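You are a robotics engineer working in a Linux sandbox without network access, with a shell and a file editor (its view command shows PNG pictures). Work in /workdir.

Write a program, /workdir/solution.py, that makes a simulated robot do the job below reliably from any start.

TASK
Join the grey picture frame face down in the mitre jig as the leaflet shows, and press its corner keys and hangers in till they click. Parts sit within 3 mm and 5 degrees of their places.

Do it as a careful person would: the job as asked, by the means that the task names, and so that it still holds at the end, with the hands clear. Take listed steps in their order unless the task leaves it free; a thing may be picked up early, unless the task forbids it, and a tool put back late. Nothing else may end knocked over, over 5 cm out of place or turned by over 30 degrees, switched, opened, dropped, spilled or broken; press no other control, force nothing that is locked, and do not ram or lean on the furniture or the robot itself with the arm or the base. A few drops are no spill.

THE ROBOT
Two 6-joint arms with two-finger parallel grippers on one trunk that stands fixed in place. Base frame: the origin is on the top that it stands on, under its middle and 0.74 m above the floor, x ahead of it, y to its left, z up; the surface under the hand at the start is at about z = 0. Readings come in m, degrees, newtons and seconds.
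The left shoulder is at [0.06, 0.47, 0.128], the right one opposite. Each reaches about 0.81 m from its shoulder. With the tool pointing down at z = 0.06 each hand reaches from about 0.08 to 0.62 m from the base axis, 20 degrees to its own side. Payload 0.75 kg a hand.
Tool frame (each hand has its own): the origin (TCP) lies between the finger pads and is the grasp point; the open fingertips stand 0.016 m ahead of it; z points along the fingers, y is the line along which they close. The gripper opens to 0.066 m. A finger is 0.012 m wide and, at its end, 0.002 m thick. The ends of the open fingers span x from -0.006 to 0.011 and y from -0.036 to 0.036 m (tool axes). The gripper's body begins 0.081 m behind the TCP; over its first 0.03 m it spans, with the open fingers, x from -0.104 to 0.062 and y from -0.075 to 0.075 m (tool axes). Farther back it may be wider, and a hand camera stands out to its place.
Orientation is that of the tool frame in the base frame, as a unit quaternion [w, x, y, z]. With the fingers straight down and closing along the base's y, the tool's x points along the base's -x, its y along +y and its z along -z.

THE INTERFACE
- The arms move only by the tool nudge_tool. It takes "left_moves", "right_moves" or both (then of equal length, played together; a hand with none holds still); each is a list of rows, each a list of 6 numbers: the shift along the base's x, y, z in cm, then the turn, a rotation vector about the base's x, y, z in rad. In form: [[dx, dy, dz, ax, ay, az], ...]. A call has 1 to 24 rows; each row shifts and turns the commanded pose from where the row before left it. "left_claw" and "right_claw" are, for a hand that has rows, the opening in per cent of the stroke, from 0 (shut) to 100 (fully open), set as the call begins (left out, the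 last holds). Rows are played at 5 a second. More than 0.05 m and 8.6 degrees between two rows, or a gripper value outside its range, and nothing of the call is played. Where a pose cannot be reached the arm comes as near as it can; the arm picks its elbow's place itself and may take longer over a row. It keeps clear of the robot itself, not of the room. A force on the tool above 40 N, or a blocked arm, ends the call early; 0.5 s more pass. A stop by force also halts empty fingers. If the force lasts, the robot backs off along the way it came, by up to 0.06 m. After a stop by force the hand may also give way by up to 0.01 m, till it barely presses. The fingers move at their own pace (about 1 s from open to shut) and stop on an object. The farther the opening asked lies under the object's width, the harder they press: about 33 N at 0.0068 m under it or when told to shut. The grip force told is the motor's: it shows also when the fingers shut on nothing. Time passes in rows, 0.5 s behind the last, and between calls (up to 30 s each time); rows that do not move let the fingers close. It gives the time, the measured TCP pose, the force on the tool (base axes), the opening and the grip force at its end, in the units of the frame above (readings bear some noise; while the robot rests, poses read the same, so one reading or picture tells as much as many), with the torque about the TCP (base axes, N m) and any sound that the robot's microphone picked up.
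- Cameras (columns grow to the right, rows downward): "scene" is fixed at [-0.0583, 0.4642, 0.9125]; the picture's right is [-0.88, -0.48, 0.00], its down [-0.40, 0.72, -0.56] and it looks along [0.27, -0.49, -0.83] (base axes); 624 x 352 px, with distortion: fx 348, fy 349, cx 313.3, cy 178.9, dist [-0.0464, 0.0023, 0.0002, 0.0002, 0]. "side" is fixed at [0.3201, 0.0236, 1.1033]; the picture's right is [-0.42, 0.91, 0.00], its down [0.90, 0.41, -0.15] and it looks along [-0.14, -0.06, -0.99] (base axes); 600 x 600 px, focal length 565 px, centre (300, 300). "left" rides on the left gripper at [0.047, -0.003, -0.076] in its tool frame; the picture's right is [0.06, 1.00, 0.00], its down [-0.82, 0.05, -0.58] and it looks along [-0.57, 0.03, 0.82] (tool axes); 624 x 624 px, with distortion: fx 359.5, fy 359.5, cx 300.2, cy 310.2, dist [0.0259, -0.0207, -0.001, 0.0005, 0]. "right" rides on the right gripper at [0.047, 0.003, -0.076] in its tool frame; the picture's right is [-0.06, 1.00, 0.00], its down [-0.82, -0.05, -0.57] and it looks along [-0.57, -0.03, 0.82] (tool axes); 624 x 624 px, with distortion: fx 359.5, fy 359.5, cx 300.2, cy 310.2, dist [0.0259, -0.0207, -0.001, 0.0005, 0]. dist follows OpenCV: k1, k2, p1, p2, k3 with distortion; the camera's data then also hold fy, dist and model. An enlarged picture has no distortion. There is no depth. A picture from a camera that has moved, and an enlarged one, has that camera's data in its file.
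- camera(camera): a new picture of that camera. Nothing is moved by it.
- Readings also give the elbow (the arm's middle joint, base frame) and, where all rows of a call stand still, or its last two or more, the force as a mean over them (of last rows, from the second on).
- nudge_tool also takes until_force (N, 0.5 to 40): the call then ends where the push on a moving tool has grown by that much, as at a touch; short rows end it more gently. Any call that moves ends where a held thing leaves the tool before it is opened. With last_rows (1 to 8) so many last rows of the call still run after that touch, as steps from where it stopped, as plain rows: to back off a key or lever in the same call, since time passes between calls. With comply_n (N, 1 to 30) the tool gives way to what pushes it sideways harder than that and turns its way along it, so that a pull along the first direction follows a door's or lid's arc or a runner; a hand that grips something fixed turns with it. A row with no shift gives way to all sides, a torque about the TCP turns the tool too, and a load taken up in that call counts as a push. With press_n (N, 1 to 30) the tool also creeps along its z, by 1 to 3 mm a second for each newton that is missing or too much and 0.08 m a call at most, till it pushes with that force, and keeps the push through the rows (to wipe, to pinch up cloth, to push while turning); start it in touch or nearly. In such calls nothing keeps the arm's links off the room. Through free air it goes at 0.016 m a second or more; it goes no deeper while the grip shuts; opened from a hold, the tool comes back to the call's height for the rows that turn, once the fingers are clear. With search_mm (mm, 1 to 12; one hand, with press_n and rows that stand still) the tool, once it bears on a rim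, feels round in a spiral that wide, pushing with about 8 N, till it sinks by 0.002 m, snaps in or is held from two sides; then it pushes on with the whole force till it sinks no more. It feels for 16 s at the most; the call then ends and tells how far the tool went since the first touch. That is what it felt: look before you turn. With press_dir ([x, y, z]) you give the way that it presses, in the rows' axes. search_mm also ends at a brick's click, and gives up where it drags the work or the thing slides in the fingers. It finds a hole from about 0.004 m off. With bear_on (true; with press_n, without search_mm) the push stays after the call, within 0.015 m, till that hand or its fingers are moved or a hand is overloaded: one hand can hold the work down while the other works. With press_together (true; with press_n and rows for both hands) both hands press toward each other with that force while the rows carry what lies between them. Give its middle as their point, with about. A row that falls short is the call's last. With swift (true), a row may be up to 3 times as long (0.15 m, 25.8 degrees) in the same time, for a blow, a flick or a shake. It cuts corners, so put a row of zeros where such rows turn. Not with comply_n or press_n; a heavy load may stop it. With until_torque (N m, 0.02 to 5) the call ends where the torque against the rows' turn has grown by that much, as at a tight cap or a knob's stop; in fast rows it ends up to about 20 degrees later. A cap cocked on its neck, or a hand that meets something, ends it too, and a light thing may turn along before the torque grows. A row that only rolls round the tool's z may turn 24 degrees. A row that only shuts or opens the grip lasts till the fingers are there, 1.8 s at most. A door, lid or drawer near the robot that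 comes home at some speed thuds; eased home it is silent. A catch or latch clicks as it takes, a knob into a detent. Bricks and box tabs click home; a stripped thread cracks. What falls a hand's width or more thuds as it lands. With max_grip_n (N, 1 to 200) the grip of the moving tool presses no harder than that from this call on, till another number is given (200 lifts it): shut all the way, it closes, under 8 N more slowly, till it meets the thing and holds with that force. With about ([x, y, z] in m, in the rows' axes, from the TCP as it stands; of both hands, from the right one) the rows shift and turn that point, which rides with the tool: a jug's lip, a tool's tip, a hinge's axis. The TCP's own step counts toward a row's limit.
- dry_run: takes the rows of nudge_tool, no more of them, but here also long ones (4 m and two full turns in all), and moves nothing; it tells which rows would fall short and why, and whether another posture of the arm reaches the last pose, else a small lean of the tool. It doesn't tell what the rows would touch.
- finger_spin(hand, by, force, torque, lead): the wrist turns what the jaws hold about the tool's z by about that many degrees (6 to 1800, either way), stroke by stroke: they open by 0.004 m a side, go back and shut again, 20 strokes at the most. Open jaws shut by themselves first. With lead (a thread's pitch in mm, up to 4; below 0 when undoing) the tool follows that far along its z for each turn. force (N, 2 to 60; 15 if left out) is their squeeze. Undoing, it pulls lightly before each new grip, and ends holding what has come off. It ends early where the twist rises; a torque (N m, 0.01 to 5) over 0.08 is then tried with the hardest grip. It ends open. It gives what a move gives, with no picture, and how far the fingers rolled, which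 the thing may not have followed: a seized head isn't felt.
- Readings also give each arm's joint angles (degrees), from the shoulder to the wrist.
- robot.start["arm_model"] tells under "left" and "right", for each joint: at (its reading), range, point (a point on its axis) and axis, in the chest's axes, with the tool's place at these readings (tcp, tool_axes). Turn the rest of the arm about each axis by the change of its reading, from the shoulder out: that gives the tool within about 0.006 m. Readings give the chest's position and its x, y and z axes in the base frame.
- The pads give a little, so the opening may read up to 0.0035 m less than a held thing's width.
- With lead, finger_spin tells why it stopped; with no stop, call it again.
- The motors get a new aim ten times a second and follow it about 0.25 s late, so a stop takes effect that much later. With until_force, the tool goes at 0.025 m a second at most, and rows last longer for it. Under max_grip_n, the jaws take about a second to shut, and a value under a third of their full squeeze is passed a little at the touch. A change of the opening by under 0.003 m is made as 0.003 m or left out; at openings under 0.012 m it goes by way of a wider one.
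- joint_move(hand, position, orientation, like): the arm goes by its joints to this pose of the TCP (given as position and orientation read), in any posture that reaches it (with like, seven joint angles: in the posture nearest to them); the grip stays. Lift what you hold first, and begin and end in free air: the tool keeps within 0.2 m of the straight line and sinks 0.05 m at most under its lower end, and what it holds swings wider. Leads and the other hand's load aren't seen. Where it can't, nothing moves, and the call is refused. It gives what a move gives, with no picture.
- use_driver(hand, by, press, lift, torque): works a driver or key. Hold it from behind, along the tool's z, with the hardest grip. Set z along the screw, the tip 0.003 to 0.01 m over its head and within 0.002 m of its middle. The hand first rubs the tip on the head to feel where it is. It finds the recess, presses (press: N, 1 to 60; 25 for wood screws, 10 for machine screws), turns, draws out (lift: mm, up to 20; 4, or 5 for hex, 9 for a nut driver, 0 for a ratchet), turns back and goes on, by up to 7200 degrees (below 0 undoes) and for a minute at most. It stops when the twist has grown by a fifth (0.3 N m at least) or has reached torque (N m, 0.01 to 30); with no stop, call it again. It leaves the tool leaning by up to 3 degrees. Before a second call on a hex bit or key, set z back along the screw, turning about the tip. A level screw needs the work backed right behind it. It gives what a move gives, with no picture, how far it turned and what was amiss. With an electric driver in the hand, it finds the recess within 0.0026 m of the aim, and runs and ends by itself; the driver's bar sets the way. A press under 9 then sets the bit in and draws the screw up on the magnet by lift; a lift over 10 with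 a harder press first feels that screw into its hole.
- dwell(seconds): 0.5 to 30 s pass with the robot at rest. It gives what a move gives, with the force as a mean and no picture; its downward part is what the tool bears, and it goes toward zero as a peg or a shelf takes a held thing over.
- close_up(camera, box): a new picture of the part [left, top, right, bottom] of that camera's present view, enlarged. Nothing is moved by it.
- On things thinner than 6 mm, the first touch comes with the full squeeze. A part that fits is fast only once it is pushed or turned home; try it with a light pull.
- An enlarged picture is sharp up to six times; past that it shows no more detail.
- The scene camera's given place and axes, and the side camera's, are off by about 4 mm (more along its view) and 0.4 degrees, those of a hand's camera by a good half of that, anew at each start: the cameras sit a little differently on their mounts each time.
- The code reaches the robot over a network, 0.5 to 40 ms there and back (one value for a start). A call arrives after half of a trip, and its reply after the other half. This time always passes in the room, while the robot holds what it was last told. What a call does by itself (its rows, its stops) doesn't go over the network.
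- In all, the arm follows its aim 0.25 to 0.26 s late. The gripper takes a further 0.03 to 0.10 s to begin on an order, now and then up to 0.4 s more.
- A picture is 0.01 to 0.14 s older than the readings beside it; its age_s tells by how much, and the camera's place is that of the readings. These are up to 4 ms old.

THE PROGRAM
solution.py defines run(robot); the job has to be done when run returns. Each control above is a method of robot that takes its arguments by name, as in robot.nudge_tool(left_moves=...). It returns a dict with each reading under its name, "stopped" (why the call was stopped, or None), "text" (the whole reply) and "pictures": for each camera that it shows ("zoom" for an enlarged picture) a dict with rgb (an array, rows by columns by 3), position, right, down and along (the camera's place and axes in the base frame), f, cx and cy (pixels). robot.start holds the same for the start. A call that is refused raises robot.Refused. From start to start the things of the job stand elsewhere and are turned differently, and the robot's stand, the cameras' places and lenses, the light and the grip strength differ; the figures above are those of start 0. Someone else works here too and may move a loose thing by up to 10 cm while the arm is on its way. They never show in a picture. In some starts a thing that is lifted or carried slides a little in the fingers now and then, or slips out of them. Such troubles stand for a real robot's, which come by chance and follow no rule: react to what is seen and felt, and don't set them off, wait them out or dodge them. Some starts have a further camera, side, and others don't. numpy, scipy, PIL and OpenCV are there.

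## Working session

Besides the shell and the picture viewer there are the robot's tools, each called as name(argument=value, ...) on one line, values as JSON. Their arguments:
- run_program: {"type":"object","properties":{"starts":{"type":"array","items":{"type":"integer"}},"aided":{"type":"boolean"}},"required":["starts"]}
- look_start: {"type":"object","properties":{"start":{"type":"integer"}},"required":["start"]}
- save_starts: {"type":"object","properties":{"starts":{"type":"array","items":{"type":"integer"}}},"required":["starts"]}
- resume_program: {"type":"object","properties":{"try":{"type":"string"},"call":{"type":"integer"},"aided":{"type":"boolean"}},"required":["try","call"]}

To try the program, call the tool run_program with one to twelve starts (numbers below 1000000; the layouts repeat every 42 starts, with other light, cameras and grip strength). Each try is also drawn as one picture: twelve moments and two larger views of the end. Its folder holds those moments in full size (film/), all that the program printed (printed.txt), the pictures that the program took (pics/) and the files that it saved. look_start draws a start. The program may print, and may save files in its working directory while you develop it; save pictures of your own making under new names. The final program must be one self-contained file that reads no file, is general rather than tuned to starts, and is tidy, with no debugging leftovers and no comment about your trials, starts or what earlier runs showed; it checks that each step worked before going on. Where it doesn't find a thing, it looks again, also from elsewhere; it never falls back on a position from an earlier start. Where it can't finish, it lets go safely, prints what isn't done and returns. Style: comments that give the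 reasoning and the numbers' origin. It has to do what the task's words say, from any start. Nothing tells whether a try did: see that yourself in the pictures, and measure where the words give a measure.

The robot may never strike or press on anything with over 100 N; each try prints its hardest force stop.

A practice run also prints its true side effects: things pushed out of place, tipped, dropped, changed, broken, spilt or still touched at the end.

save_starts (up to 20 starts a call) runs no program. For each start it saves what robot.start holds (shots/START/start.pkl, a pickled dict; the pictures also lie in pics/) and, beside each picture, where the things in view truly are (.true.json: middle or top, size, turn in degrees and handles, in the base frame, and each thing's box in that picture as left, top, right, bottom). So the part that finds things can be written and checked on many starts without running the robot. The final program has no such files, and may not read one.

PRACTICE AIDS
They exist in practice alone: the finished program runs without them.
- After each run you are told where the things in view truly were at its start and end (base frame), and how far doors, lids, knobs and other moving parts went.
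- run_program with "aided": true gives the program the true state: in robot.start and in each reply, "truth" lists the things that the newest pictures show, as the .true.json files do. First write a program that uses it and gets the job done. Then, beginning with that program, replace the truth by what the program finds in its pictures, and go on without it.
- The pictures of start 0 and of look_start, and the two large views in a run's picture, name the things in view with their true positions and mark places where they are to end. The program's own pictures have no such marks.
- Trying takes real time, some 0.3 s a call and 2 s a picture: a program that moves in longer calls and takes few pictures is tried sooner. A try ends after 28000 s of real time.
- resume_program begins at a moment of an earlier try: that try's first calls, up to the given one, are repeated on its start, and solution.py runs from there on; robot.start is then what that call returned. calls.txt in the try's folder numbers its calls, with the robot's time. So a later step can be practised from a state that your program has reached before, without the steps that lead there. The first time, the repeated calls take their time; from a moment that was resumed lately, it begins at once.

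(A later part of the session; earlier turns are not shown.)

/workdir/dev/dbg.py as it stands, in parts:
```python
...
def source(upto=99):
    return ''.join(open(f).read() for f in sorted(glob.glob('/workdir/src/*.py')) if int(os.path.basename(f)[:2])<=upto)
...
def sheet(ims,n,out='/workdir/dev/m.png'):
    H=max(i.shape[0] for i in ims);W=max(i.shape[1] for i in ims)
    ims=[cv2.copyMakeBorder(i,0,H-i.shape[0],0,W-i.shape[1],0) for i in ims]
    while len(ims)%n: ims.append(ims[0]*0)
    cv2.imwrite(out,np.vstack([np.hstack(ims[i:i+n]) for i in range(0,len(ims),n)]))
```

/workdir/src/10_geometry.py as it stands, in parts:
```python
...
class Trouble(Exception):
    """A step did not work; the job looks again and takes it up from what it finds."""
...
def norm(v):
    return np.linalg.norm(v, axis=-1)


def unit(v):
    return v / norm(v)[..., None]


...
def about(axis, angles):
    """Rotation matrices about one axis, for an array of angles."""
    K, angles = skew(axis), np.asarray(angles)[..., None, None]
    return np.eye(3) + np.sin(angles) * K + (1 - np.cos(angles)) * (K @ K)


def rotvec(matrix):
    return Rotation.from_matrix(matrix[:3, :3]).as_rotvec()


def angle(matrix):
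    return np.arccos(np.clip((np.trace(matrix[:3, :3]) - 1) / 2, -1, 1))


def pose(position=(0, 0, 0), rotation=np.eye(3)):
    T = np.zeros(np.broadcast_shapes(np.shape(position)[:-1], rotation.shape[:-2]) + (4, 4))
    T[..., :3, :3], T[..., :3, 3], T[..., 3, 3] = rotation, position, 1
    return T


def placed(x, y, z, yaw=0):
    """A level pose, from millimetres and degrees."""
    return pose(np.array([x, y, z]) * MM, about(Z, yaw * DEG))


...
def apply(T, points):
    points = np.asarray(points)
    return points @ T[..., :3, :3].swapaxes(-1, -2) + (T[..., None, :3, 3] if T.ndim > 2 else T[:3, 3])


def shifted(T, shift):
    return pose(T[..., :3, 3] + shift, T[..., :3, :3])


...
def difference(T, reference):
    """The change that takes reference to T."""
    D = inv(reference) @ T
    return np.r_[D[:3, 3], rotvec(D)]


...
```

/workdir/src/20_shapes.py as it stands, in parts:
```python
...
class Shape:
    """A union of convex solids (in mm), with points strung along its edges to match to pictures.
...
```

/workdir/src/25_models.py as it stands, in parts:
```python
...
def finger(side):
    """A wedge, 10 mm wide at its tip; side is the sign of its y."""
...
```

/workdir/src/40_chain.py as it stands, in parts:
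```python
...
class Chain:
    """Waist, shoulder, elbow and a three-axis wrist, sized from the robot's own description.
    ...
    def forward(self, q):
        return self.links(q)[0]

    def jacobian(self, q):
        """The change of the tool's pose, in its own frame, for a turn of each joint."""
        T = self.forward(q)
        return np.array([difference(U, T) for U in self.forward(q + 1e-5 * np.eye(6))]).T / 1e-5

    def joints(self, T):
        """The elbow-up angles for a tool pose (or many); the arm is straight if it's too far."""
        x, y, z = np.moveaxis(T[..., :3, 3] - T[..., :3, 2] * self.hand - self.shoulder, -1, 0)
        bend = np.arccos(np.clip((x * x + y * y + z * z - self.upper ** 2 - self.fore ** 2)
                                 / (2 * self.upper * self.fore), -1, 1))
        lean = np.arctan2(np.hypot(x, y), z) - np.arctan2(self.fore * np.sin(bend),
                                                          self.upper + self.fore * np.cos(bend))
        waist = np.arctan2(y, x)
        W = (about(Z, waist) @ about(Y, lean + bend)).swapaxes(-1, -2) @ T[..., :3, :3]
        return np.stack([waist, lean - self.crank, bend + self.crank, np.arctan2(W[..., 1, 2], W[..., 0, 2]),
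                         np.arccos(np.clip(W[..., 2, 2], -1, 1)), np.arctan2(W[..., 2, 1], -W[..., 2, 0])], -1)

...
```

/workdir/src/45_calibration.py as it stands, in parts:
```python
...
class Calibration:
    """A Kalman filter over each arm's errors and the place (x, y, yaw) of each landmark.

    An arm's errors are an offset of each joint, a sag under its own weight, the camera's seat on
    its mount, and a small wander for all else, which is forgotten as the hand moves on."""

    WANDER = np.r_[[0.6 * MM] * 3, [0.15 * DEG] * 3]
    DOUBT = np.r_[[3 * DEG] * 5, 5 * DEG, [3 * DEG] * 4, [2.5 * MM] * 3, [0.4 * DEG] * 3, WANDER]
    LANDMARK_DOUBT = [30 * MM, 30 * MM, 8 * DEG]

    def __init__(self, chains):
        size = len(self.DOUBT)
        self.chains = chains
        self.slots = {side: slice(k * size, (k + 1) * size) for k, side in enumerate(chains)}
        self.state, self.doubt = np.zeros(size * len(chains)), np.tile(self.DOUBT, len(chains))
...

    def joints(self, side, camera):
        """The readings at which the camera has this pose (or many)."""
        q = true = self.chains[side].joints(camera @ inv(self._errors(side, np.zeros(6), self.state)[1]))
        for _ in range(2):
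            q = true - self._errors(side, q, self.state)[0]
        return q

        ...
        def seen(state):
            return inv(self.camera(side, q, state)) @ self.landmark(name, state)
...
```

```bash
cd /workdir; sed -i 's/WANDER = np.r_\[\[0.6 \* MM\] \* 3, \[0.15 \* DEG\] \* 3\]/WANDER = np.r_[[0.5 * MM] * 3, [0.12 * DEG] * 3]/' src/45_calibration.py
python - <<'E'
s=open('/workdir/src/40_chain.py').read()
a=s.index("    def jacobian"); b=s.index("    def joints")
s=s[:a]+s[b:]
s=s.replace('''/ (2 * self.upper * self.fore), -1, 1))''','''/ (2 * self.upper * self.fore), -1, 0.997))''').replace("the arm is straight if it's too far","the arm is all but straight if it's too far")
s+='''
    def strain(self, q):
        """A cost for postures near a limit, a straight elbow or a straight wrist; infinite at them."""
        room = np.minimum(q - self.limits[:, 0], self.limits[:, 1] - q).min(-1)
        room = np.minimum.reduce([room, q[..., 2] - self.crank - 4 * DEG, q[..., 4] - 12 * DEG])
        return np.where(room > 6 * DEG, (10 * DEG / np.maximum(room, DEG)) ** 2, np.inf)
'''
open('/workdir/src/40_chain.py','w').write(s)
E
cat > src/47_relief.py <<'E'


# ----------------------------------------------------------------------------- what is in the way

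class Relief:
    """The height of what stands on the table, on a 2 mm grid."""

    CELL, CORNER, SIZE = 2 * MM, np.array([-0.2, -0.85]), (500, 850)

    def __init__(self, things):
        self.heights = {0: np.zeros(self.SIZE, np.float32)}
        for shape, T in things:
            for corners, faces in zip(shape.solids, shape.faces):
                corners, normals = apply(T, corners), faces[:, :3] @ T[:3, :3].T
                covered = np.zeros(self.SIZE, np.uint8)
                cv2.fillConvexPoly(covered, cv2.convexHull(self.cells(corners)[:, ::-1].copy()), 1)
                i, j = np.nonzero(covered)
                flat, up = np.c_[i, j] * self.CELL + self.CORNER, normals[:, 2] > 0.05
                top = (normals[up] @ T[:3, 3] - faces[up, 3] - flat @ normals[up, :2].T) / normals[up, 2]
                top = np.clip(top.min(1), corners[:, 2].min(), corners[:, 2].max())
                self.heights[0][i, j] = np.maximum(self.heights[0][i, j], top)

    def cells(self, points):
        cells = ((points[..., :2] - self.CORNER) / self.CELL).round().astype(np.int32)
        return np.clip(cells, 0, np.int32(self.SIZE) - 1)

    def under(self, points, margin=0):
        """The greatest height within margin (mm) of each point."""
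        if margin not in self.heights:
            disc = cv2.getStructuringElement(cv2.MORPH_ELLIPSE, (margin + 1, margin + 1))
            self.heights[margin] = cv2.dilate(self.heights[0], disc)
        cells = self.cells(points)
        return self.heights[margin][cells[..., 0], cells[..., 1]]

    def clearance(self, poses, points, margin):
        """How high the lowest of the points stays above the relief, at each pose."""
        points = apply(poses, points)
        return (points[..., 2] - self.under(points, margin)).min(-1)


FINGER, BODY = Shape(finger(1), 3), Shape(HAND_BODY, 18)


def hand_points(opening):
    """Points on the hand's edges: those on the last 30 mm of the fingers, and all the others."""
    one = np.vstack([FINGER.corners, FINGER.points]) + Y * opening / 2
    both = np.vstack([one, one * [1, -1, 1]])
    near = both[:, 2] > -30 * MM
    return both[near], np.vstack([both[~near][::4], BODY.corners, BODY.points])
E
cat > src/50_arm.py <<'E'


# ----------------------------------------------------------------------------- moving an arm

# The hand pointing straight down, with its camera towards the robot.
DOWN = np.diag([-1.0, 1.0, -1.0])


class Arm:
    """One arm. Friction leaves each joint a dead band, which every move takes up beforehand."""

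    # Half the dead bands, measured by small moves to and fro; on the low side, to avoid overshoot.
    BAND = np.array([0.15, 0.9, 0.48, 0.2, 0.28, 0.2]) * DEG
    SUBSETS = np.array(list(itertools.product((1, 0), repeat=6))[:-1])

    def __init__(self, robot, side, calibration):
        self.robot, self.side, self.calibration = robot, side, calibration
        self.chain = calibration.chains[side]
        self.tips = inv(MOUNTS[side]) @ TIP  # the hand's frame in the camera's
        self.slack = np.zeros(6)  # how far each joint's aim lies beyond where it stands
        self.load = None  # the part in the fingers
        self.sounds = []
        self.read(robot.start)

    def read(self, reply):
        w, *axis = reply[self.side + "_orientation"]
        self.q = self.chain.joints(pose(reply[self.side + "_position"], Rotation.from_quat([*axis, w]).as_matrix()))
        self.opening = reply[self.side + "_opening"]
        self.force = np.array(reply[self.side + "_contact_force"])

    def camera(self, q=None):
        return self.calibration.camera(self.side, self.q if q is None else q)

    def hand(self, q=None):
        return self.camera(q) @ self.tips

    def joints(self, hand):
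        return self.calibration.joints(self.side, hand @ inv(self.tips))

    def jacobian(self, local):
        """The change of the frame local (given in the hand's frame) for a turn of each joint."""
        now = self.hand() @ local
        return np.array([difference(T @ local, now) for T in self.hand(self.q + 1e-5 * np.eye(6))]).T / 1e-5

    def play(self, aims, opening=None):
        """Plays the joint aims as rows, then two still rows, in which the joints creep to rest."""
        rows = []
        poses = self.chain.forward(np.array(aims))
        for A, B in zip(poses, poses[1:]):
            row = np.r_[100 * (B - A)[:3, 3], rotvec(B[:3, :3] @ A[:3, :3].T)]
            count = 1 + int(max(norm(row[:3]) / 4.5, norm(row[3:]) / (8 * DEG)))
            rows += [(row / count).tolist()] * count
        rows += [[0.0] * 6] * 2
        claw = {} if opening is None else {self.side + "_claw": float(np.clip(100 * opening / STROKE, 0, 100))}
        for first in range(0, len(rows), 24):
            reply = self.robot.nudge_tool(**{self.side + "_moves": rows[first:first + 24]}, **claw)
            self.read(reply)
            if reply["stopped"]:
                self.slack = np.zeros(6)
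                raise Trouble(f"the {self.side} arm was stopped: {reply['stopped']}")
        self.slack = aims[-1] - self.q

    def drive(self, path, opening=None, boost=0):
        """Takes the joints along a path; gives each the lead that it needs to start moving."""
        q, slack = self.q, self.slack
        aims = [q + slack]
        for goal in path:
            way = np.sign(goal - q) * (abs(goal - q) > 0.01 * DEG)
            slack = np.where(way == 0, slack, way * (np.maximum(way * slack, self.BAND) + boost))
            q, boost = goal, 0
            aims.append(q + slack)
        self.play(aims, opening)

    def grip(self, opening):
        self.play([self.q + self.slack], opening)
        for _ in range(4):
            before = self.opening
            self.play([self.q + self.slack])
            if abs(self.opening - before) < 0.2 * MM:
                break

    def relax(self):
        """Takes back whatever lead is more than friction needs, so that the hand presses on nothing."""
        wanted = np.clip(self.slack, -self.BAND, self.BAND)
        if (abs(self.slack - wanted) > 0.8 * self.BAND).any():
            self.play(self.q + np.linspace(self.slack, wanted, 3))
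            self.slack = np.clip(self.slack, -self.BAND, self.BAND)

    def settle(self, local, goal, tolerance, tries=8):
        """Brings the frame local (in the hand's frame) to goal, within six tolerances (mm, degrees).

        Turning a joint back is less sure than turning it on, so each step uses those joints which
        promise the least error. Gives the error that is left, in units of the tolerances."""
        scale, stalled = np.r_[[MM] * 3, [DEG] * 3] * tolerance, np.zeros(6)
        for attempt in range(tries + 1):
            error = difference(goal, self.hand() @ local) / scale
            say('      settle', attempt, error * tolerance, self.slack / DEG)  #DBG
            if abs(error).max() < 1 or attempt == tries or (abs(self.slack) > 3.5 * self.BAND + DEG).any():
                return error
            J = self.jacobian(local) / scale[:, None]
            steps = np.linalg.pinv(J * self.SUBSETS[:, None]) @ error * self.SUBSETS
            ready = np.sign(steps) * self.slack > 0.95 * self.BAND
            unsure = np.where(ready, 0.1, 0.4) * self.BAND * self.SUBSETS + 0.05 * abs(steps)
            step = steps[np.argmin(norm(steps @ J.T - error) ** 2 + norm(unsure * norm(J.T)) ** 2)]
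            before = self.q
            self.drive(before + np.outer([0.5, 1], step), boost=0.15 * self.BAND * (stalled * step > 0))
            stalled = np.sign(step) * (abs(self.q - before) < 0.3 * abs(step))

    def points(self, opening):
        """Points all over the hand and what it holds."""
        held = [apply(self.load.T, self.load.shape.corners), apply(self.load.T, self.load.shape.points[::4])] \
            if self.load else []
        return np.vstack([*hand_points(opening), *held])

    def travel(self, goal, relief, opening=None):
        """Straight up, over the relief with 20 mm to spare, and straight down to the hand pose goal."""
        end = self.joints(goal)
        way = self.hand(np.linspace(self.q, end, 30))
        length = norm(np.diff(way[:, :3, 3], axis=0)).sum()
        turn = sum(angle(inv(A) @ B) for A, B in zip(way, way[1:]))
        way = self.hand(np.linspace(self.q, end, 2 + int(max(length / (30 * MM), turn / (6.5 * DEG)))))
        points = np.vstack([self.points(self.opening), *hand_points(opening or self.opening)])
        heights = way[:, 2, 3] - np.minimum(relief.clearance(way, points, 20) - 20 * MM, 0)
        heights = np.minimum(np.maximum.accumulate(heights), np.maximum.accumulate(heights[::-1])[::-1])
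        rise, fall = heights[0] - way[0, 2, 3], heights[-1] - way[-1, 2, 3]
        up = [shifted(way[0], Z * h) for h in np.linspace(0, rise, 2 + int(rise / (12 * MM)))[1:] if rise > MM]
        if up:
            self.drive(self.joints(np.array(up)))
        over = shifted(way, np.outer(heights - way[:, 2, 3], Z))[1:]
        down = [shifted(goal, Z * h) for h in np.linspace(fall, 0, 2 + int(fall / (15 * MM)))[1:] if fall > MM]
        self.drive(self.joints(np.array([*over, *down])), opening)
        self.slack = np.clip(self.slack, -self.BAND, self.BAND)

    def viewpoint(self, point, distance, relief, avoid=()):
        """A hand pose that shows point between the open fingers, from as near overhead as is easy.

        It keeps away from the camera poses in avoid. Gives its cost too."""
        outward = unit((point - self.chain.shoulder) * [1, 1, 0])
        R = (about(np.cross(outward, Z), np.radians([0, 15, 30, 45]))[:, None, None]
             @ about(Z, np.radians(np.arange(0, 360, 20)))[:, None]
             @ about(Y, np.radians([-10, 5, 20])) @ DOWN).reshape(-1, 3, 3)
        sight = unit(self.tips[:3, 3] - 0.01 * Y)
        hands = pose(point - R @ apply(inv(self.tips), sight * distance), R)
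        q = self.joints(hands)
        slant = np.arccos(-(R @ self.tips[:3, :3].T @ sight)[:, 2])
        cost = self.chain.strain(q) + (slant / (25 * DEG)) ** 2 + 0.15 * norm(q - self.q) + 0.1 * q[:, 5] ** 2
        cost[relief.clearance(hands, self.points(STROKE), 20) < 20 * MM] = np.inf
        for camera in avoid:
            other = camera @ self.tips
            apart = norm((hands - other)[:, :3, 3]) / 0.1 + norm((hands - other)[:, :3, 1])
            cost += 2 * np.exp(-apart ** 2)
        return hands[np.argmin(cost)], cost.min()
E
cat > dev/head.py <<'E'
import pickle as _pickle, time as _time
def say(*a):
    with open('say.txt','a') as f: print(*a,file=f)
class Recorder:
    def __init__(s,robot):
        s.r=robot; s.start=robot.start; s.Refused=robot.Refused; s.f=open('log.pkl','wb'); s.n=0; s.w('start',{},robot.start); s.last=robot.start; s.truth=robot.start.get('truth')
    def w(s,name,kw,r):
        d=dict(r); d['pictures']={c:dict(p,rgb=cv2.imencode('.png',p['rgb'],[cv2.IMWRITE_PNG_COMPRESSION,1])[1]) for c,p in (r.get('pictures') or {}).items()}
        _pickle.dump((name,kw,d),s.f); s.f.flush()
    def __getattr__(s,name):
        def call(**kw):
            r=getattr(s.r,name)(**kw); s.n+=1; s.w(name,kw,r)
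            if 'time_s' in r: s.last=r
            if r.get('truth'): s.truth=r['truth']
            return r
        return call
E
cat > dev/log.py <<'E'
import pickle,cv2
def load(d):
    L=[]
    with open(d+'/log.pkl','rb') as f:
        while True:
            try: name,kw,r=pickle.load(f)
            except (EOFError,pickle.UnpicklingError): break
            for p in r['pictures'].values(): p['rgb']=cv2.imdecode(p['rgb'],1)
            L.append((name,kw,r))
    return L
E
cat > dev/e_survey.py <<'E'
np.set_printoptions(precision=2,suppress=True,linewidth=190)
def run(robot):
    robot=Recorder(robot)
    cal=Calibration({s:Chain(robot.start,s) for s in MOUNTS}); arms={s:Arm(robot,s,cal) for s in MOUNTS}
    blind=Relief([(STANDS,np.eye(4)),(Shape([box((0,700),(-800,800),(0,50))],500),np.eye(4)),*[(LEAFLET,placed(420,y,0)) for y in(-200,0,200)]])
    truth=[]
    for p in (robot.start.get('truth') or []): truth.append(p)
    def park(a): a.travel(pose((0.27,0.5*np.sign(a.chain.shoulder[1]),0.2),DOWN),blind)
    park(arms['right'])
    for side,sg in(('left',1),('right',-1)):
        a=arms[side]; seen=[]
        for x,y in ((0.29,0.02),(0.32,0.12),(0.27,0.28),(0.32,0.42)):
            h,c=a.viewpoint(np.array([x,y*sg,0]),0.31,blind,seen); a.travel(h,blind,STROKE); robot.camera(camera=side); seen.append(a.camera())
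            say(side,x,y,'cost %.2f'%c,a.q/DEG,difference(a.hand(),h)/np.r_[[MM]*3,[DEG]*3])
        parts=[t for t in truth if (('moulding' in t['name'] and 'board' not in t['name']) if sg>0 else ('key' in t['name'] or 'hanger' in t['name']))]
        parts=[t for t in parts if 'plain short' in t['name']] if sg>0 else [t for t in parts if 'hanger' in t['name']]+[t for t in parts if 'key' in t['name']][:2]
        for t in parts:
            h,c=a.viewpoint(np.array(t['centre']),0.26 if sg>0 else 0.2,blind,seen[-1:])
            if np.isfinite(c):
                a.travel(h,blind); robot.camera(camera=side); seen.append(a.camera())
        if sg>0:
            T=pose((0.3,0.2,0.12),DOWN); a.travel(shifted(T,Z*0.03),blind)
            for dz,tol in((0.01,[1,1,3,1,1,1]),(0,[.5,.5,.7,.7,.7,.4])):
                say('goal',dz); a.settle(np.eye(4),shifted(T,Z*dz),np.array(tol))
            for d in((2,0,0),(0,-2,0),(-1,1,-3)):
                T=shifted(T,np.array(d)*MM); say('goal',d); a.settle(np.eye(4),T,np.array([.4,.4,1.5,.7,.7,.4]))
        park(a)
E
cat > build.py <<'E'
import sys,glob,re
src=''.join(open(f).read() for f in sorted(glob.glob('/workdir/src/*.py')))
if len(sys.argv)>1:
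    src+='\n\n'+open('/workdir/dev/head.py').read()+open('/workdir/dev/'+sys.argv[1]+'.py').read()
else:
    src=''.join(l for l in src.splitlines(True) if not l.rstrip().endswith('#DBG'))
compile(src,'solution.py','exec'); open('/workdir/solution.py','w').write(src); print(len(src.splitlines()),'lines')
E
python build.py e_survey
```

```text
815 lines
```

run_program(starts=[0], aided=true)

```text
start 0: the program ran to its end; ended at 88 s after 58 calls; force stops 0; side effects: none; picture: runs/010_start0/film.png
truly, at the start (base frame, m): plain long moulding middle [0.298, 0.246, 0.016], turned -4.0 degrees; plain short moulding middle [0.306, 0.365, 0.016], turned -4.0 degrees; drilled long moulding middle [0.302, 0.306, 0.016], turned -4.0 degrees; drilled short moulding middle [0.293, 0.186, 0.016], turned -4.0 degrees; corner key middle [0.242, -0.395, 0.015], turned 167.0 degrees; corner key middle [0.445, -0.232, 0.009], turned -101.0 degrees; corner key middle [0.3, -0.234, 0.017], turned 79.0 degrees; corner key middle [0.407, -0.399, 0.012], turned 143.0 degrees; bridge hanger middle [0.109, -0.221, 0.005], turned -110.0 degrees; bridge hanger middle [0.324, -0.394, 0.011], turned 27.0 degrees; mitre jig middle [0.29, -0.03, 0.014], turned -90.0 degrees; lantern plinth middle [0.577, -0.508, 0.012], turned -77.0 degrees; fittings board middle [0.31, -0.31, 0.009], turned -90.0 degrees; joining leaflet middle [0.585, -0.044, 0.133], turned -90.0 degrees; moulding board middle [0.3, 0.276, 0.003], turned -94.0 degrees
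truly, at the end (base frame, m): plain long moulding middle [0.298, 0.246, 0.016], turned -4.0 degrees; plain short moulding middle [0.306, 0.365, 0.016], turned -4.0 degrees; drilled long moulding middle [0.302, 0.306, 0.016], turned -4.0 degrees; drilled short moulding middle [0.293, 0.186, 0.016], turned -4.0 degrees; corner key middle [0.242, -0.395, 0.015], turned 167.0 degrees; corner key middle [0.445, -0.232, 0.009], turned -101.0 degrees; corner key middle [0.3, -0.234, 0.017], turned 79.0 degrees; corner key middle [0.407, -0.399, 0.012], turned 143.0 degrees; bridge hanger middle [0.109, -0.221, 0.005], turned -110.0 degrees; bridge hanger middle [0.324, -0.394, 0.011], turned 27.0 degrees; fittings board middle [0.31, -0.31, 0.009], turned -90.0 degrees; moulding board middle [0.3, 0.276, 0.003], turned -94.0 degrees; lantern plinth middle [0.577, -0.508, 0.012], turned -77.0 degrees
```

```bash
cd /workdir/dev; cat ../runs/010_start0/say.txt; cat > show.py <<'E'
import sys,log,cv2,numpy as np
from dbg import sheet
L=log.load('/workdir/runs/'+sys.argv[1]); sel=[int(a) for a in sys.argv[2:]]
ims=[]
for n,(name,kw,r) in enumerate(L):
    if name=='camera' and (not sel or n in sel):
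        im=np.clip(list(r['pictures'].values())[0]['rgb'][:,:,::-1]*1.3,0,255).astype('u1'); 
        if len(sel)==0 or len(sel)>6: im=cv2.resize(im,None,fx=.6,fy=.6,interpolation=cv2.INTER_AREA)
        cv2.putText(im,'%d %s'%(n,kw['camera']),(4,16),0,0.5,(0,255,255),1); ims.append(im)
sheet(ims[:20],4 if len(ims)>6 else min(3,len(ims)))
E
python show.py 010_start0
```

```text
left 0.29 0.02 cost 0.55 [-53.5   30.98  48.96 -19.21  99.04 -97.3 ] [-1.82 -0.84  4.   -0.66 -1.04 -0.7 ]
left 0.32 0.12 cost 0.66 [-42.66   5.63  85.27 -17.47  90.06 -40.56] [ 1.87  0.47 -7.42  0.61  1.3  -0.21]
left 0.27 0.28 cost 0.38 [-26.34  -9.29 103.05 -17.76  93.69 -66.43] [-1.26 -0.4  -3.61  0.36 -0.76 -0.04]
left 0.32 0.42 cost 0.35 [  6.67 -15.9  109.74 -18.8   91.36 -73.13] [ 1.82  4.04 -1.46  0.51 -0.51 -0.12]
goal 0.01
      settle 0 [ 0.87 -0.01 20.09  0.46  0.11 -0.34] [ 0.    0.6  -0.09 -0.2  -0.28 -0.2 ]
      settle 1 [-0.84  0.5  -0.81  0.34  0.23 -0.34] [ 0.24  0.7   0.54 -0.36 -0.24 -0.27]
goal 0
      settle 0 [-0.8   0.44  9.19  0.34  0.23 -0.34] [ 0.24  0.7   0.54 -0.36 -0.24 -0.27]
      settle 1 [-1.47  0.37 -0.21 -0.23  0.46  0.23] [ 0.5   0.69  0.49 -0.44 -0.34  0.19]
      settle 2 [-0.15  0.01 -1.03 -0.34  0.57  0.34] [ 0.54  0.64  0.39 -0.45 -0.19  0.57]
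      settle 3 [ 0.29 -0.14 -1.32 -0.69  0.34 -0.23] [ 0.39  0.66  0.31 -0.27 -0.02  0.16]
      settle 4 [ 0.26 -0.42 -1.31 -0.69  0.23 -0.  ] [ 0.31  0.65  0.32 -0.25 -0.1  -0.28]
      settle 5 [ 0.16 -0.52 -1.61 -0.69  0.23  0.11] [ 0.31  0.66  0.25 -0.37 -0.04 -0.16]
      settle 6 [ 0.06 -0.52 -1.8  -0.69  0.23  0.11] [ 0.32  0.66  0.21 -0.52  0.    0.36]
      settle 7 [-0.07 -0.44 -2.1  -0.69  0.11 -0.23] [ 0.3   0.59  0.23 -0.56 -0.03  0.12]
      settle 8 [-0.5  -0.12 -1.6  -0.69  0.    0.23] [ 0.33  0.58 -0.8  -0.52  0.64  0.05]
goal (2, 0, 0)
      settle 0 [-2.5  -0.13 -1.6  -0.69  0.    0.23] [ 0.33  0.58 -0.8  -0.52  0.64  0.05]
      settle 1 [-0.9   0.59  2.09 -0.92 -0.    0.11] [ 0.4   0.62 -0.42 -0.35  0.08  0.34]
      settle 2 [ 0.46 -0.39  2.32 -1.03 -0.11 -0.34] [ 0.21  0.59 -0.35 -0.18  0.03 -0.26]
      settle 3 [-0.86  1.3   1.29 -1.03 -0.23 -0.34] [ 0.04  1.13 -0.34 -0.09  0.11 -0.43]
      settle 4 [ 0.57 -0.05 -2.49 -0.23 -0.11 -0.  ] [ 0.1   0.83 -0.39 -0.03  0.21 -0.29]
      settle 5 [ 0.07  0.55 -2.6  -0.23 -0.11 -0.  ] [ 0.23  0.81 -0.38 -0.32  0.22 -0.17]
      settle 6 [-0.15  0.93 -3.09 -0.11 -0.23 -0.  ] [ 0.34  0.65 -0.28 -0.31  0.3  -0.11]
      settle 7 [-0.56  0.89 -1.1  -0.34 -0.23 -0.  ] [ 0.41 -1.08 -0.24 -0.15  0.33  0.22]
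      settle 8 [-0.16 -0.14 -0.69 -0.23 -0.23 -0.  ] [ 0.46 -1.18 -0.22 -0.23  0.26  0.29]
goal (0, -2, 0)
      settle 0 [-0.16 -2.14 -0.68 -0.23 -0.23 -0.  ] [ 0.46 -1.18 -0.22 -0.23  0.26  0.29]
      settle 1 [ 1.31  0.64  1.57 -1.15  0.34 -0.11] [ 0.46 -0.88 -0.15 -0.37 -0.03  0.22]
      settle 2 [-0.57 -0.78  1.83 -1.03 -0.23 -0.11] [ 0.32 -0.78 -0.25 -0.14  0.17 -0.02]
      settle 3 [-0.04 -0.33  2.12 -1.15 -0.11  0.11] [ 0.31 -0.77 -0.19 -0.15 -0.41 -0.1 ]
      settle 4 [ 0.94  0.01  2.6  -1.26  0.11 -0.  ] [ 0.29 -0.74 -0.13 -0.25 -0.32  0.19]
      settle 5 [ 0.7  -0.33  0.03 -1.03 -0.34 -0.34] [ 0.18  0.95 -0.14 -0.23  0.36 -0.26]
      settle 6 [ 0.38 -0.58 -0.56 -0.8  -0.46  0.11] [ 0.23  0.83 -0.1  -0.48  0.28 -0.02]
      settle 7 [-1.01  0.36 -0.57 -1.03 -0.8  -0.34] [ 0.25  0.82 -0.1  -0.22  0.21 -0.21]
      settle 8 [-0.08 -1.49 -1.45 -0.46 -0.69 -0.11] [ 0.23  0.67 -0.08  0.01  0.01 -0.31]
goal (-1, 1, -3)
      settle 0 [ 0.89 -0.47  1.55 -0.46 -0.69 -0.11] [ 0.23  0.67 -0.08  0.01  0.01 -0.31]
      settle 1 [-0.48  1.14  1.72 -0.46 -0.57  0.  ] [ 0.08  0.69 -0.07 -0.08  0.06 -0.05]
      settle 2 [ 0.14 -0.66  0.53  0.23 -0.57  0.11] [ 0.09  0.45  0.01  0.04  0.08 -0.02]
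      settle 3 [-0.4   0.15  0.63  0.11 -0.69 -0.34] [ 0.14  0.41  0.07 -0.17  0.05 -0.11]
right 0.29 0.02 cost 0.75 [53.77 17.9  70.49 17.56 90.28 52.2 ] [ 0.97 -2.7   4.33  1.48  0.11  0.67]
right 0.32 0.12 cost 0.58 [ 42.59  11.17  79.79  18.88  85.66 101.71] [-1.39 -0.34  5.08  0.67 -0.85  0.11]
right 0.27 0.28 cost 0.39 [ 29.02  -4.55  97.34  16.28 100.59  50.41] [ 4.71  0.22 -7.46 -0.43  1.01  0.19]
right 0.32 0.42 cost 0.32 [ -4.46  -9.5  103.96  16.62  97.03  56.03] [-1.   -0.28 -1.1   0.06  0.18  0.12]
```

View /workdir/dev/m.png

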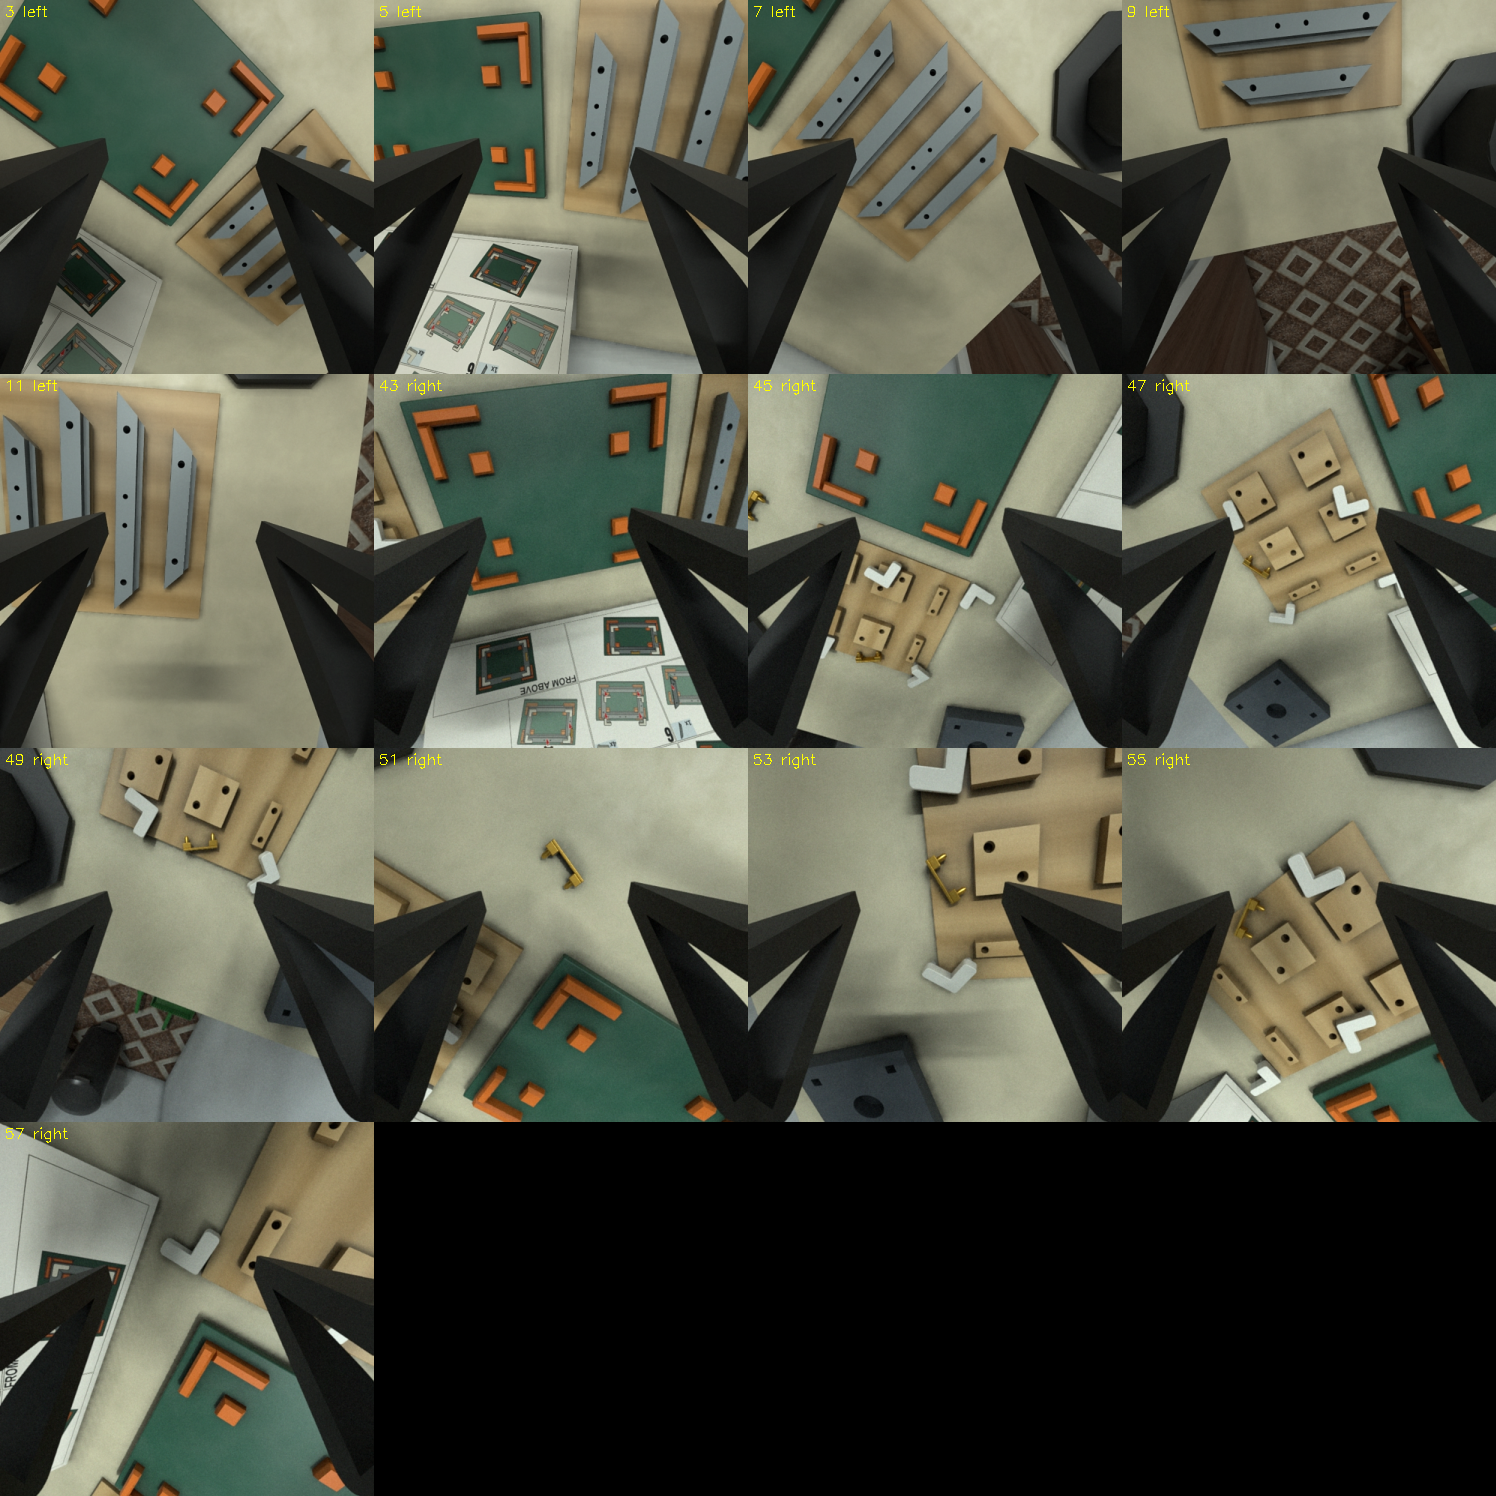

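```bash
cd /workdir/dev; cat > t_id.py <<'E'
from dbg import *
exec(source(45)); np.set_printoptions(precision=3,suppress=True,linewidth=190)
from scipy.optimize import least_squares
def tool(r,h):
    q=r[h+'_orientation']; return pose(r[h+'_position'],Rotation.from_quat([*q[1:],q[0]]).as_matrix())
SEG=[]
for s in(3,4):
    L=[json.loads(l) for l in open(f'/workdir/runs/009_start{s}/log.jsonl')]
    for h in MOUNTS:
        ch=Chain(L[0]['r'],h); C=tool(L[0]['r'],h); t=0; seg=None
        for x in L[1:]:
            rows=x['kw'].get(h+'_moves',[]); aims=[ch.joints(C)]
            for r in rows:
                C=pose(C[:3,3]+np.array(r[:3])/100,rot(r[3:])@C[:3,:3]); aims.append(ch.joints(C))
            q=(ch.joints(tool(x['r'],h))/DEG+np.delete(x['r'][h+'_joint angles'],2)*([-1,1,1,-1,1,-1] if h=='left' else 1))/2
            if len(rows)>5: seg=[]; SEG.append(seg)
            seg.append((np.array(aims)/DEG,x['r']['time_s']-t,q)); t=x['r']['time_s']
print([len(s) for s in SEG],[round(x[1],2) for x in SEG[0][:16]])
def sim(p,j,seg,c):
    b,tf,ts=p; out=[]
    q0=np.array([x[2][j] for x in seg[:-1]]); q=q0.copy(); dur=np.array([x[1] for x in seg[1:]])
    a0=np.array([x[0][0][j] for x in seg[1:]]); a1=np.array([x[0][-1][j] for x in seg[1:]])
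    n=60
    for k in range(n):
        dt=dur/n; t=(k+.5)*dt; a=a0+(a1-a0)*np.clip((t-0.15)/0.4,0,1)
        lead=a+c-q; inner=np.clip(lead,-b,b); q=q+(lead-inner)*(1-np.exp(-dt/tf))+inner*dt/ts
    return q-np.array([x[2][j] for x in seg[1:]])
for j in range(6):
  R=[]
  for seg in SEG:
    c0=np.mean([x[2][j]-x[0][-1][j] for x in seg])
    r=least_squares(lambda p:sim(np.exp(p[:3]),j,seg,p[3]),[np.log([.2,1.2,.6,.25,.35,.25][j]),np.log(.15),np.log(15),c0],loss='soft_l1',f_scale=.1)
    R.append([*np.exp(r.x[:3]).clip(0,99),r.x[3],np.sqrt((r.fun**2).mean()),seg[0][2][1],seg[0][2][2]])
  print('joint',j+1,' b tf ts c rms q2 q3'); print(np.array(R)[[0,1,2,3,4,5,6,7,8,9,10,11]] if j in(1,2) else np.percentile(R,[10,50,90],axis=0))
E
python t_id.py
```

```text
[62, 62, 62, 62, 62, 62, 62, 62, 62, 62, 62, 62] [4.7, 1.0, 1.0, 1.5, 2.5, 5.6, 0.9, 0.9, 0.9, 0.9, 1.0, 1.0, 2.5, 0.9, 0.9, 1.0]
joint 1  b tf ts c rms q2 q3
[[  0.135   0.     11.861  -0.046   0.053  -8.697  47.104]
 [  0.163   0.053  53.944   0.337   0.073  -1.253 109.747]
 [  0.192   0.166  99.      0.563   0.094  38.773 118.858]]
joint 2  b tf ts c rms q2 q3
[[  0.98    0.157  28.197  -0.947   0.046  -8.485 117.888]
 [  3.593   2.453  17.387  -0.679   0.187  37.484  47.904]
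 [  0.965   0.094  47.801  -1.108   0.086  -8.597 118.445]
 [  0.676   0.033  33.729  -0.297   0.042  -8.355 118.903]
 [  0.925   0.197  62.764  -0.008   0.043   6.009 101.606]
 [  1.246   0.003  44.37    0.847   0.101  38.888  47.083]
 [  0.894   0.026  38.336  -0.894   0.048  -8.708 118.302]
 [  1.316   0.011  38.123  -0.19    0.07   37.73   47.29 ]
 [  0.869   0.201  44.176  -0.998   0.065  -8.928 118.336]
 [  0.912   0.163  28.384  -0.536   0.063  -8.314 118.974]
 [  0.926   0.317  39.14   -0.127   0.055   5.809 101.539]
 [  1.336   0.012  57.229   0.656   0.093  38.992  46.512]]
joint 3  b tf ts c rms q2 q3
[[  0.533   0.014  12.696  -0.257   0.099  -8.485 117.888]
 [  0.419   0.042  99.      1.537   0.307  37.484  47.904]
 [  0.421   0.15    7.493  -0.204   0.078  -8.597 118.445]
 [  0.535   0.017   7.804   0.42    0.074  -8.355 118.903]
 [  0.524   0.014  10.979   0.697   0.092   6.009 101.606]
 [  0.377   0.038  99.      0.858   0.262  38.888  47.083]
 [  0.415   0.125  14.019  -0.16    0.09   -8.708 118.302]
 [  0.43    0.07   22.412   1.131   0.228  37.73   47.29 ]
 [  0.426   0.167   6.798  -0.26    0.097  -8.928 118.336]
 [  0.505   0.011   9.361   0.39    0.094  -8.314 118.974]
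 [  0.38    0.154   7.153   0.624   0.096   5.809 101.539]
 [  0.312   0.073  99.      0.98    0.235  38.992  46.512]]
joint 4  b tf ts c rms q2 q3
[[  0.126   0.012  36.737  -0.797   0.086  -8.697  47.104]
 [  0.167   0.146  99.     -0.58    0.101  -1.253 109.747]
 [  0.211   0.182  99.      0.043   0.111  38.773 118.858]]
joint 5  b tf ts c rms q2 q3
[[  0.244   0.003  17.871  -0.502   0.113  -8.697  47.104]
 [  0.272   0.061  99.      0.045   0.132  -1.253 109.747]
 [  0.314   0.134  99.      1.158   0.23   38.773 118.858]]
joint 6  b tf ts c rms q2 q3
[[  0.138   0.004  99.      0.043   0.106  -8.697  47.104]
 [  0.24    0.096  99.      0.31    0.151  -1.253 109.747]
 [  0.263   0.178  99.      0.788   0.187  38.773 118.858]]
```

```bash
cd /workdir/dev; cat > t_id2.py <<'E'
exec(open('t_id.py').read().split("for j in range(6):")[0])
for k in(0,4,5):
  seg=SEG[k]; RES=[];P=[]
  for j in range(6):
    c0=np.mean([x[2][j]-x[0][-1][j] for x in seg])
    r=least_squares(lambda p:sim([np.exp(p[0]),0.1,np.exp(p[1])],j,seg,p[2]),[np.log([.2,1.2,.6,.25,.35,.25][j]),np.log(15),c0],loss='soft_l1',f_scale=.1); RES.append(r.fun); P.append(r.x)
  RES=np.array(RES).T; P=np.array(P); q=seg[0][2]*DEG; T=ch.forward(q)
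  J=np.array([difference(U,T) for U in ch.forward(q+1e-5*np.eye(6))]).T/1e-5
  E=(RES*DEG)@J.T/np.r_[[MM]*3,[DEG]*3]; print('cart rms',np.sqrt((E**2).mean(0)),'b',np.exp(P[:,0])); print(np.corrcoef(RES.T).round(1))
  if k==4:
    for i,x in enumerate(seg[1:40]):
        print('%.1f'%x[1],'dcmd',(x[0][-1]-x[0][0]).round(2),'lead',(x[0][-1]+P[:,2]-x[2]).round(2),'res',RES[i].round(2))
E
python t_id2.py | sed 's/  */ /g'
```

```text
[62, 62, 62, 62, 62, 62, 62, 62, 62, 62, 62, 62] [4.7, 1.0, 1.0, 1.5, 2.5, 5.6, 0.9, 0.9, 0.9, 0.9, 1.0, 1.0, 2.5, 0.9, 0.9, 1.0]
cart rms [0.604 0.512 0.485 0.122 0.125 0.145] b [0.198 0.988 0.514 0.206 0.304 0.243]
[[ 1. -0.3 -0. -0.3 -0.2 0.6]
 [-0.3 1. -0.3 -0. 0.1 -0.1]
 [-0. -0.3 1. -0.1 -0.2 0.1]
 [-0.3 -0. -0.1 1. 0.2 -0.5]
 [-0.2 0.1 -0.2 0.2 1. -0.2]
 [ 0.6 -0.1 0.1 -0.5 -0.2 1. ]]
cart rms [0.428 0.461 0.461 0.095 0.111 0.158] b [0.141 0.965 0.508 0.196 0.281 0.268]
[[ 1. 0. -0. -0.5 -0.2 0.4]
 [ 0. 1. -0.3 -0.1 0.3 0.2]
 [-0. -0.3 1. 0. -0.4 -0.1]
 [-0.5 -0.1 0. 1. -0. -0.5]
 [-0.2 0.3 -0.4 -0. 1. 0.1]
 [ 0.4 0.2 -0.1 -0.5 0.1 1. ]]
1.0 dcmd [0. 0. 0. 0. 0. 0.] lead [-0.29 0.67 -0.12 0.06 -0.16 -0.46] res [-0.15 -0.02 0.11 0. -0.04 -0.2 ]
1.1 dcmd [0. 0. 0. 0. 0. 0.] lead [-0.25 0.71 -0.08 0.09 -0.14 -0.48] res [-0.11 0.05 0.03 0.03 0.02 -0.21]
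1.5 dcmd [0. 0. 0. 0. 0. 0.] lead [-0.22 0.64 -0.03 0.04 -0.14 -0.43] res [-0.08 -0.04 0.04 -0.05 -0.01 -0.16]
2.5 dcmd [0. 0. 0. 0. 0. 0.] lead [-0.23 0.63 0.07 0.09 -0.23 -0.45] res [-0.09 0.01 0.1 0.05 -0.1 -0.18]
5.5 dcmd [0. 0. 0. 0. 0. 0.] lead [-0.23 0.57 0.14 0.12 -0.19 -0.45] res [-0.09 0. 0.09 0.04 0.01 -0.18]
0.9 dcmd [ 0.06 -0.08 0.43 -0. 1.9 -2.81] lead [-0.09 0.46 0.6 -0.03 0.02 -0.22] res [-0.01 -0.02 0.09 -0.14 -0.27 0.07]
1.0 dcmd [-0.37 -1.12 -1.51 -1.56 -0.19 0.79] lead [-0.19 -0.65 -0.54 -0.14 -0.14 0.38] res [-0.05 0. -0.03 0.06 0.03 0.11]
0.9 dcmd [ 0.16 0.34 -0.32 1.74 -0.17 0.42] lead [ 0.03 -0.27 -0.45 0.18 -0.26 0.19] res [ 0.02 0.03 0.06 -0.03 0.02 -0.08]
0.9 dcmd [ 0. -1.32 0.15 -0.47 -0.19 -0.8 ] lead [ 0.05 -0.94 -0.28 -0.25 -0.15 0.32] res [ 0.02 0.03 -0.01 -0.05 0.13 0.59]
0.9 dcmd [ 0. 0.87 0.12 2.13 -0.48 -2.03] lead [ 0.02 -0.02 -0.07 0.19 -0.29 -0.07] res [-0.02 0.04 0.07 -0.02 -0. 0.21]
1.1 dcmd [0. 0. 0. 0. 0. 0.] lead [ 0.05 -0.05 -0.02 0.11 -0.34 -0.02] res [ 0.03 -0.03 0.05 -0.07 -0.07 0.05]
2.5 dcmd [0. 0. 0. 0. 0. 0.] lead [ 0.04 -0.03 -0.03 0.14 -0.3 -0.05] res [-0.02 0.02 -0.02 0.03 -0.04 -0.02]
0.9 dcmd [-0.31 0.13 0.17 -0. -1.24 0. ] lead [-0.07 0.09 0.11 0.03 -0.37 0.3 ] res [ 0.08 -0. -0.03 -0.1 -0.08 0.34]
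0.9 dcmd [ 0.24 -1.41 0.13 -0.99 0.25 0.38] lead [ 0.11 -1.03 0.26 -0.21 -0.08 0.12] res [-0.04 -0.06 0.04 -0.01 -0.03 -0.15]
0.9 dcmd [-0. 0.72 0.14 -0.15 -0.52 0.54] lead [ 0.06 -0.27 0.16 -0.15 -0.03 0.06] res [-0.05 -0.02 -0.21 0.04 0.25 -0.22]
1.0 dcmd [ 0.17 0. 0.23 -1.62 -0.23 0. ] lead [ 0.15 -0.25 0.35 -0.17 -0.17 0.13] res [ 0. 0.02 -0.02 0.03 0.09 0.07]
0.9 dcmd [-0. -0.11 0.32 -0.46 0. 1. ] lead [ 0.14 -0.37 0.58 -0.24 -0.15 0.54] res [ 0. -0.01 0.08 -0.04 0.01 0.27]
1.0 dcmd [0. 0. 0. 0. 0. 0.] lead [ 0.16 -0.38 0.54 -0.26 -0.19 0.56] res [ 0.01 -0.02 0.06 -0.07 -0.04 0.3 ]
2.5 dcmd [0. 0. 0. 0. 0. 0.] lead [ 0.16 -0.33 0.39 -0.26 -0.15 0.56] res [ 0.01 0.04 -0.03 -0.08 0.03 0.3 ]
1.0 dcmd [-1.46 0.68 1.21 0. 0.18 1.36] lead [-0.22 0.32 0.35 0.05 0.02 0.06] res [-0.08 -0.03 -0.16 0.24 -0.02 -0.21]
0.9 dcmd [-0.19 0.24 -0.21 1.35 -1.97 -0. ] lead [ 0.13 0.55 0.12 0. -0.37 0.32] res [ 0.27 -0. -0. -0.2 -0.07 0.26]
0.9 dcmd [ 0. 0.26 -0.46 0.42 0.16 -0.81] lead [ 0.1 0.84 -0.36 0.23 -0.02 -0.28] res [-0.03 0.04 -0.03 0.03 0.12 -0.01]
0.9 dcmd [-0. -0.49 -1.04 0.99 0.59 0.46] lead [ 0.09 0.31 -0.46 0.41 0.18 0.07] res [-0.01 -0.04 0.05 0.21 -0.11 -0.12]
0.9 dcmd [-0.76 -0. 0. -0.37 1.51 1.48] lead [-0.07 0.28 -0.3 -0.09 0.18 0.19] res [ 0.08 -0.03 0.13 0.04 -0.11 -0.09]
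1.1 dcmd [0. 0. 0. 0. 0. 0.] lead [-0.06 0.27 -0.22 -0.09 0.11 0.2 ] res [ 0.01 -0. 0.05 -0. -0.07 0.01]
2.5 dcmd [0. 0. 0. 0. 0. 0.] lead [-0.05 0.29 -0.14 -0.06 0.12 0.14] res [ 0.01 0.03 0.03 0.02 0.02 -0.06]
0.9 dcmd [ 0.8 -0.19 -0. -0. 0.19 -0.2 ] lead [ 0.35 0.13 -0.18 -0.01 0.26 0.29] res [ 0.2 0.03 -0.05 0.05 -0.02 0.35]
0.9 dcmd [-0.59 0. 0.4 -0.15 -0. -0.67] lead [-0.02 0.15 0.19 -0.21 0.22 -0.11] res [ 0.12 0.03 -0.03 -0.06 -0.04 0.16]
1.0 dcmd [ 0.32 0.07 -0. -0.36 0. 0.95] lead [ 0.06 0.17 0.25 0.12 0.01 -0.07] res [-0.09 -0.05 0.08 0.31 -0.2 -0.34]
0.9 dcmd [ 0.06 0.26 0.72 1.46 -0.22 -0. ] lead [ 0.06 0.48 0.34 0.19 -0.1 0.01] res [-0.06 0.04 -0.17 -0.02 0.1 0.08]
0.9 dcmd [ 0.25 0.08 -0. 0. 0.7 -0.18] lead [ 0.14 0.51 0.27 0.14 0.33 -0.07] res [-0.01 -0.03 -0.04 -0.04 0.04 0.1 ]
1.0 dcmd [0. 0. 0. 0. 0. 0.] lead [ 0.14 0.53 0.23 0.14 0.35 -0.07] res [ 0. 0.02 -0.02 0. 0.07 0. ]
2.6 dcmd [0. 0. 0. 0. 0. 0.] lead [ 0.08 0.53 0.14 0.17 0.26 -0.13] res [-0.05 0.02 -0.04 0.04 -0. -0.06]
0.9 dcmd [-0. 0.56 -0. 1.65 -0. -0. ] lead [0.09 0.8 0.14 0.24 0.14 0.04] res [ 0.01 -0.16 0.01 0.03 -0.12 0.17]
0.9 dcmd [0.1 0.65 0.77 1.56 0.26 0.16] lead [0.18 0.98 0.24 0.2 0.19 0.16] res [ 0.03 0.01 -0.27 -0.01 -0.09 -0.04]
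0.9 dcmd [-1.07 -0. -0.22 -2.07 -1.2 0. ] lead [ 0.03 0.92 0.03 -0.45 -0.43 0.09] res [ 0.18 -0.04 0.01 -0.24 -0.14 -0.07]
0.9 dcmd [ 0.14 -0.18 -0.19 -1.22 0. 0.84] lead [ 0.06 0.68 -0.19 -0.29 -0.33 0.4 ] res [-0.09 -0.04 -0.03 -0.09 -0.05 0.13]
1.0 dcmd [-1.42 0.42 -0.58 -0.42 1.74 0.58] lead [-0.07 0.97 -0.66 -0.2 0.27 0.38] res [ 0.08 0. -0.16 -0.01 -0.02 0.11]
1.0 dcmd [0. 0. 0. 0. 0. 0.] lead [-0.06 0.96 -0.58 -0.2 0.25 0.39] res [ 0.01 0.01 -0.1 -0.01 -0.02 0.12]
cart rms [0.529 0.67 1.372 0.234 0.124 0.092] b [0.151 1.238 0.376 0.214 0.244 0.239]
[[ 1. -0.1 0.1 -0.3 -0. 0.5]
 [-0.1 1. -0.3 -0. 0.4 -0.2]
 [ 0.1 -0.3 1. -0.1 -0.7 0. ]
 [-0.3 -0. -0.1 1. 0. -0.3]
 [-0. 0.4 -0.7 0. 1. 0.1]
 [ 0.5 -0.2 0. -0.3 0.1 1. ]]
```

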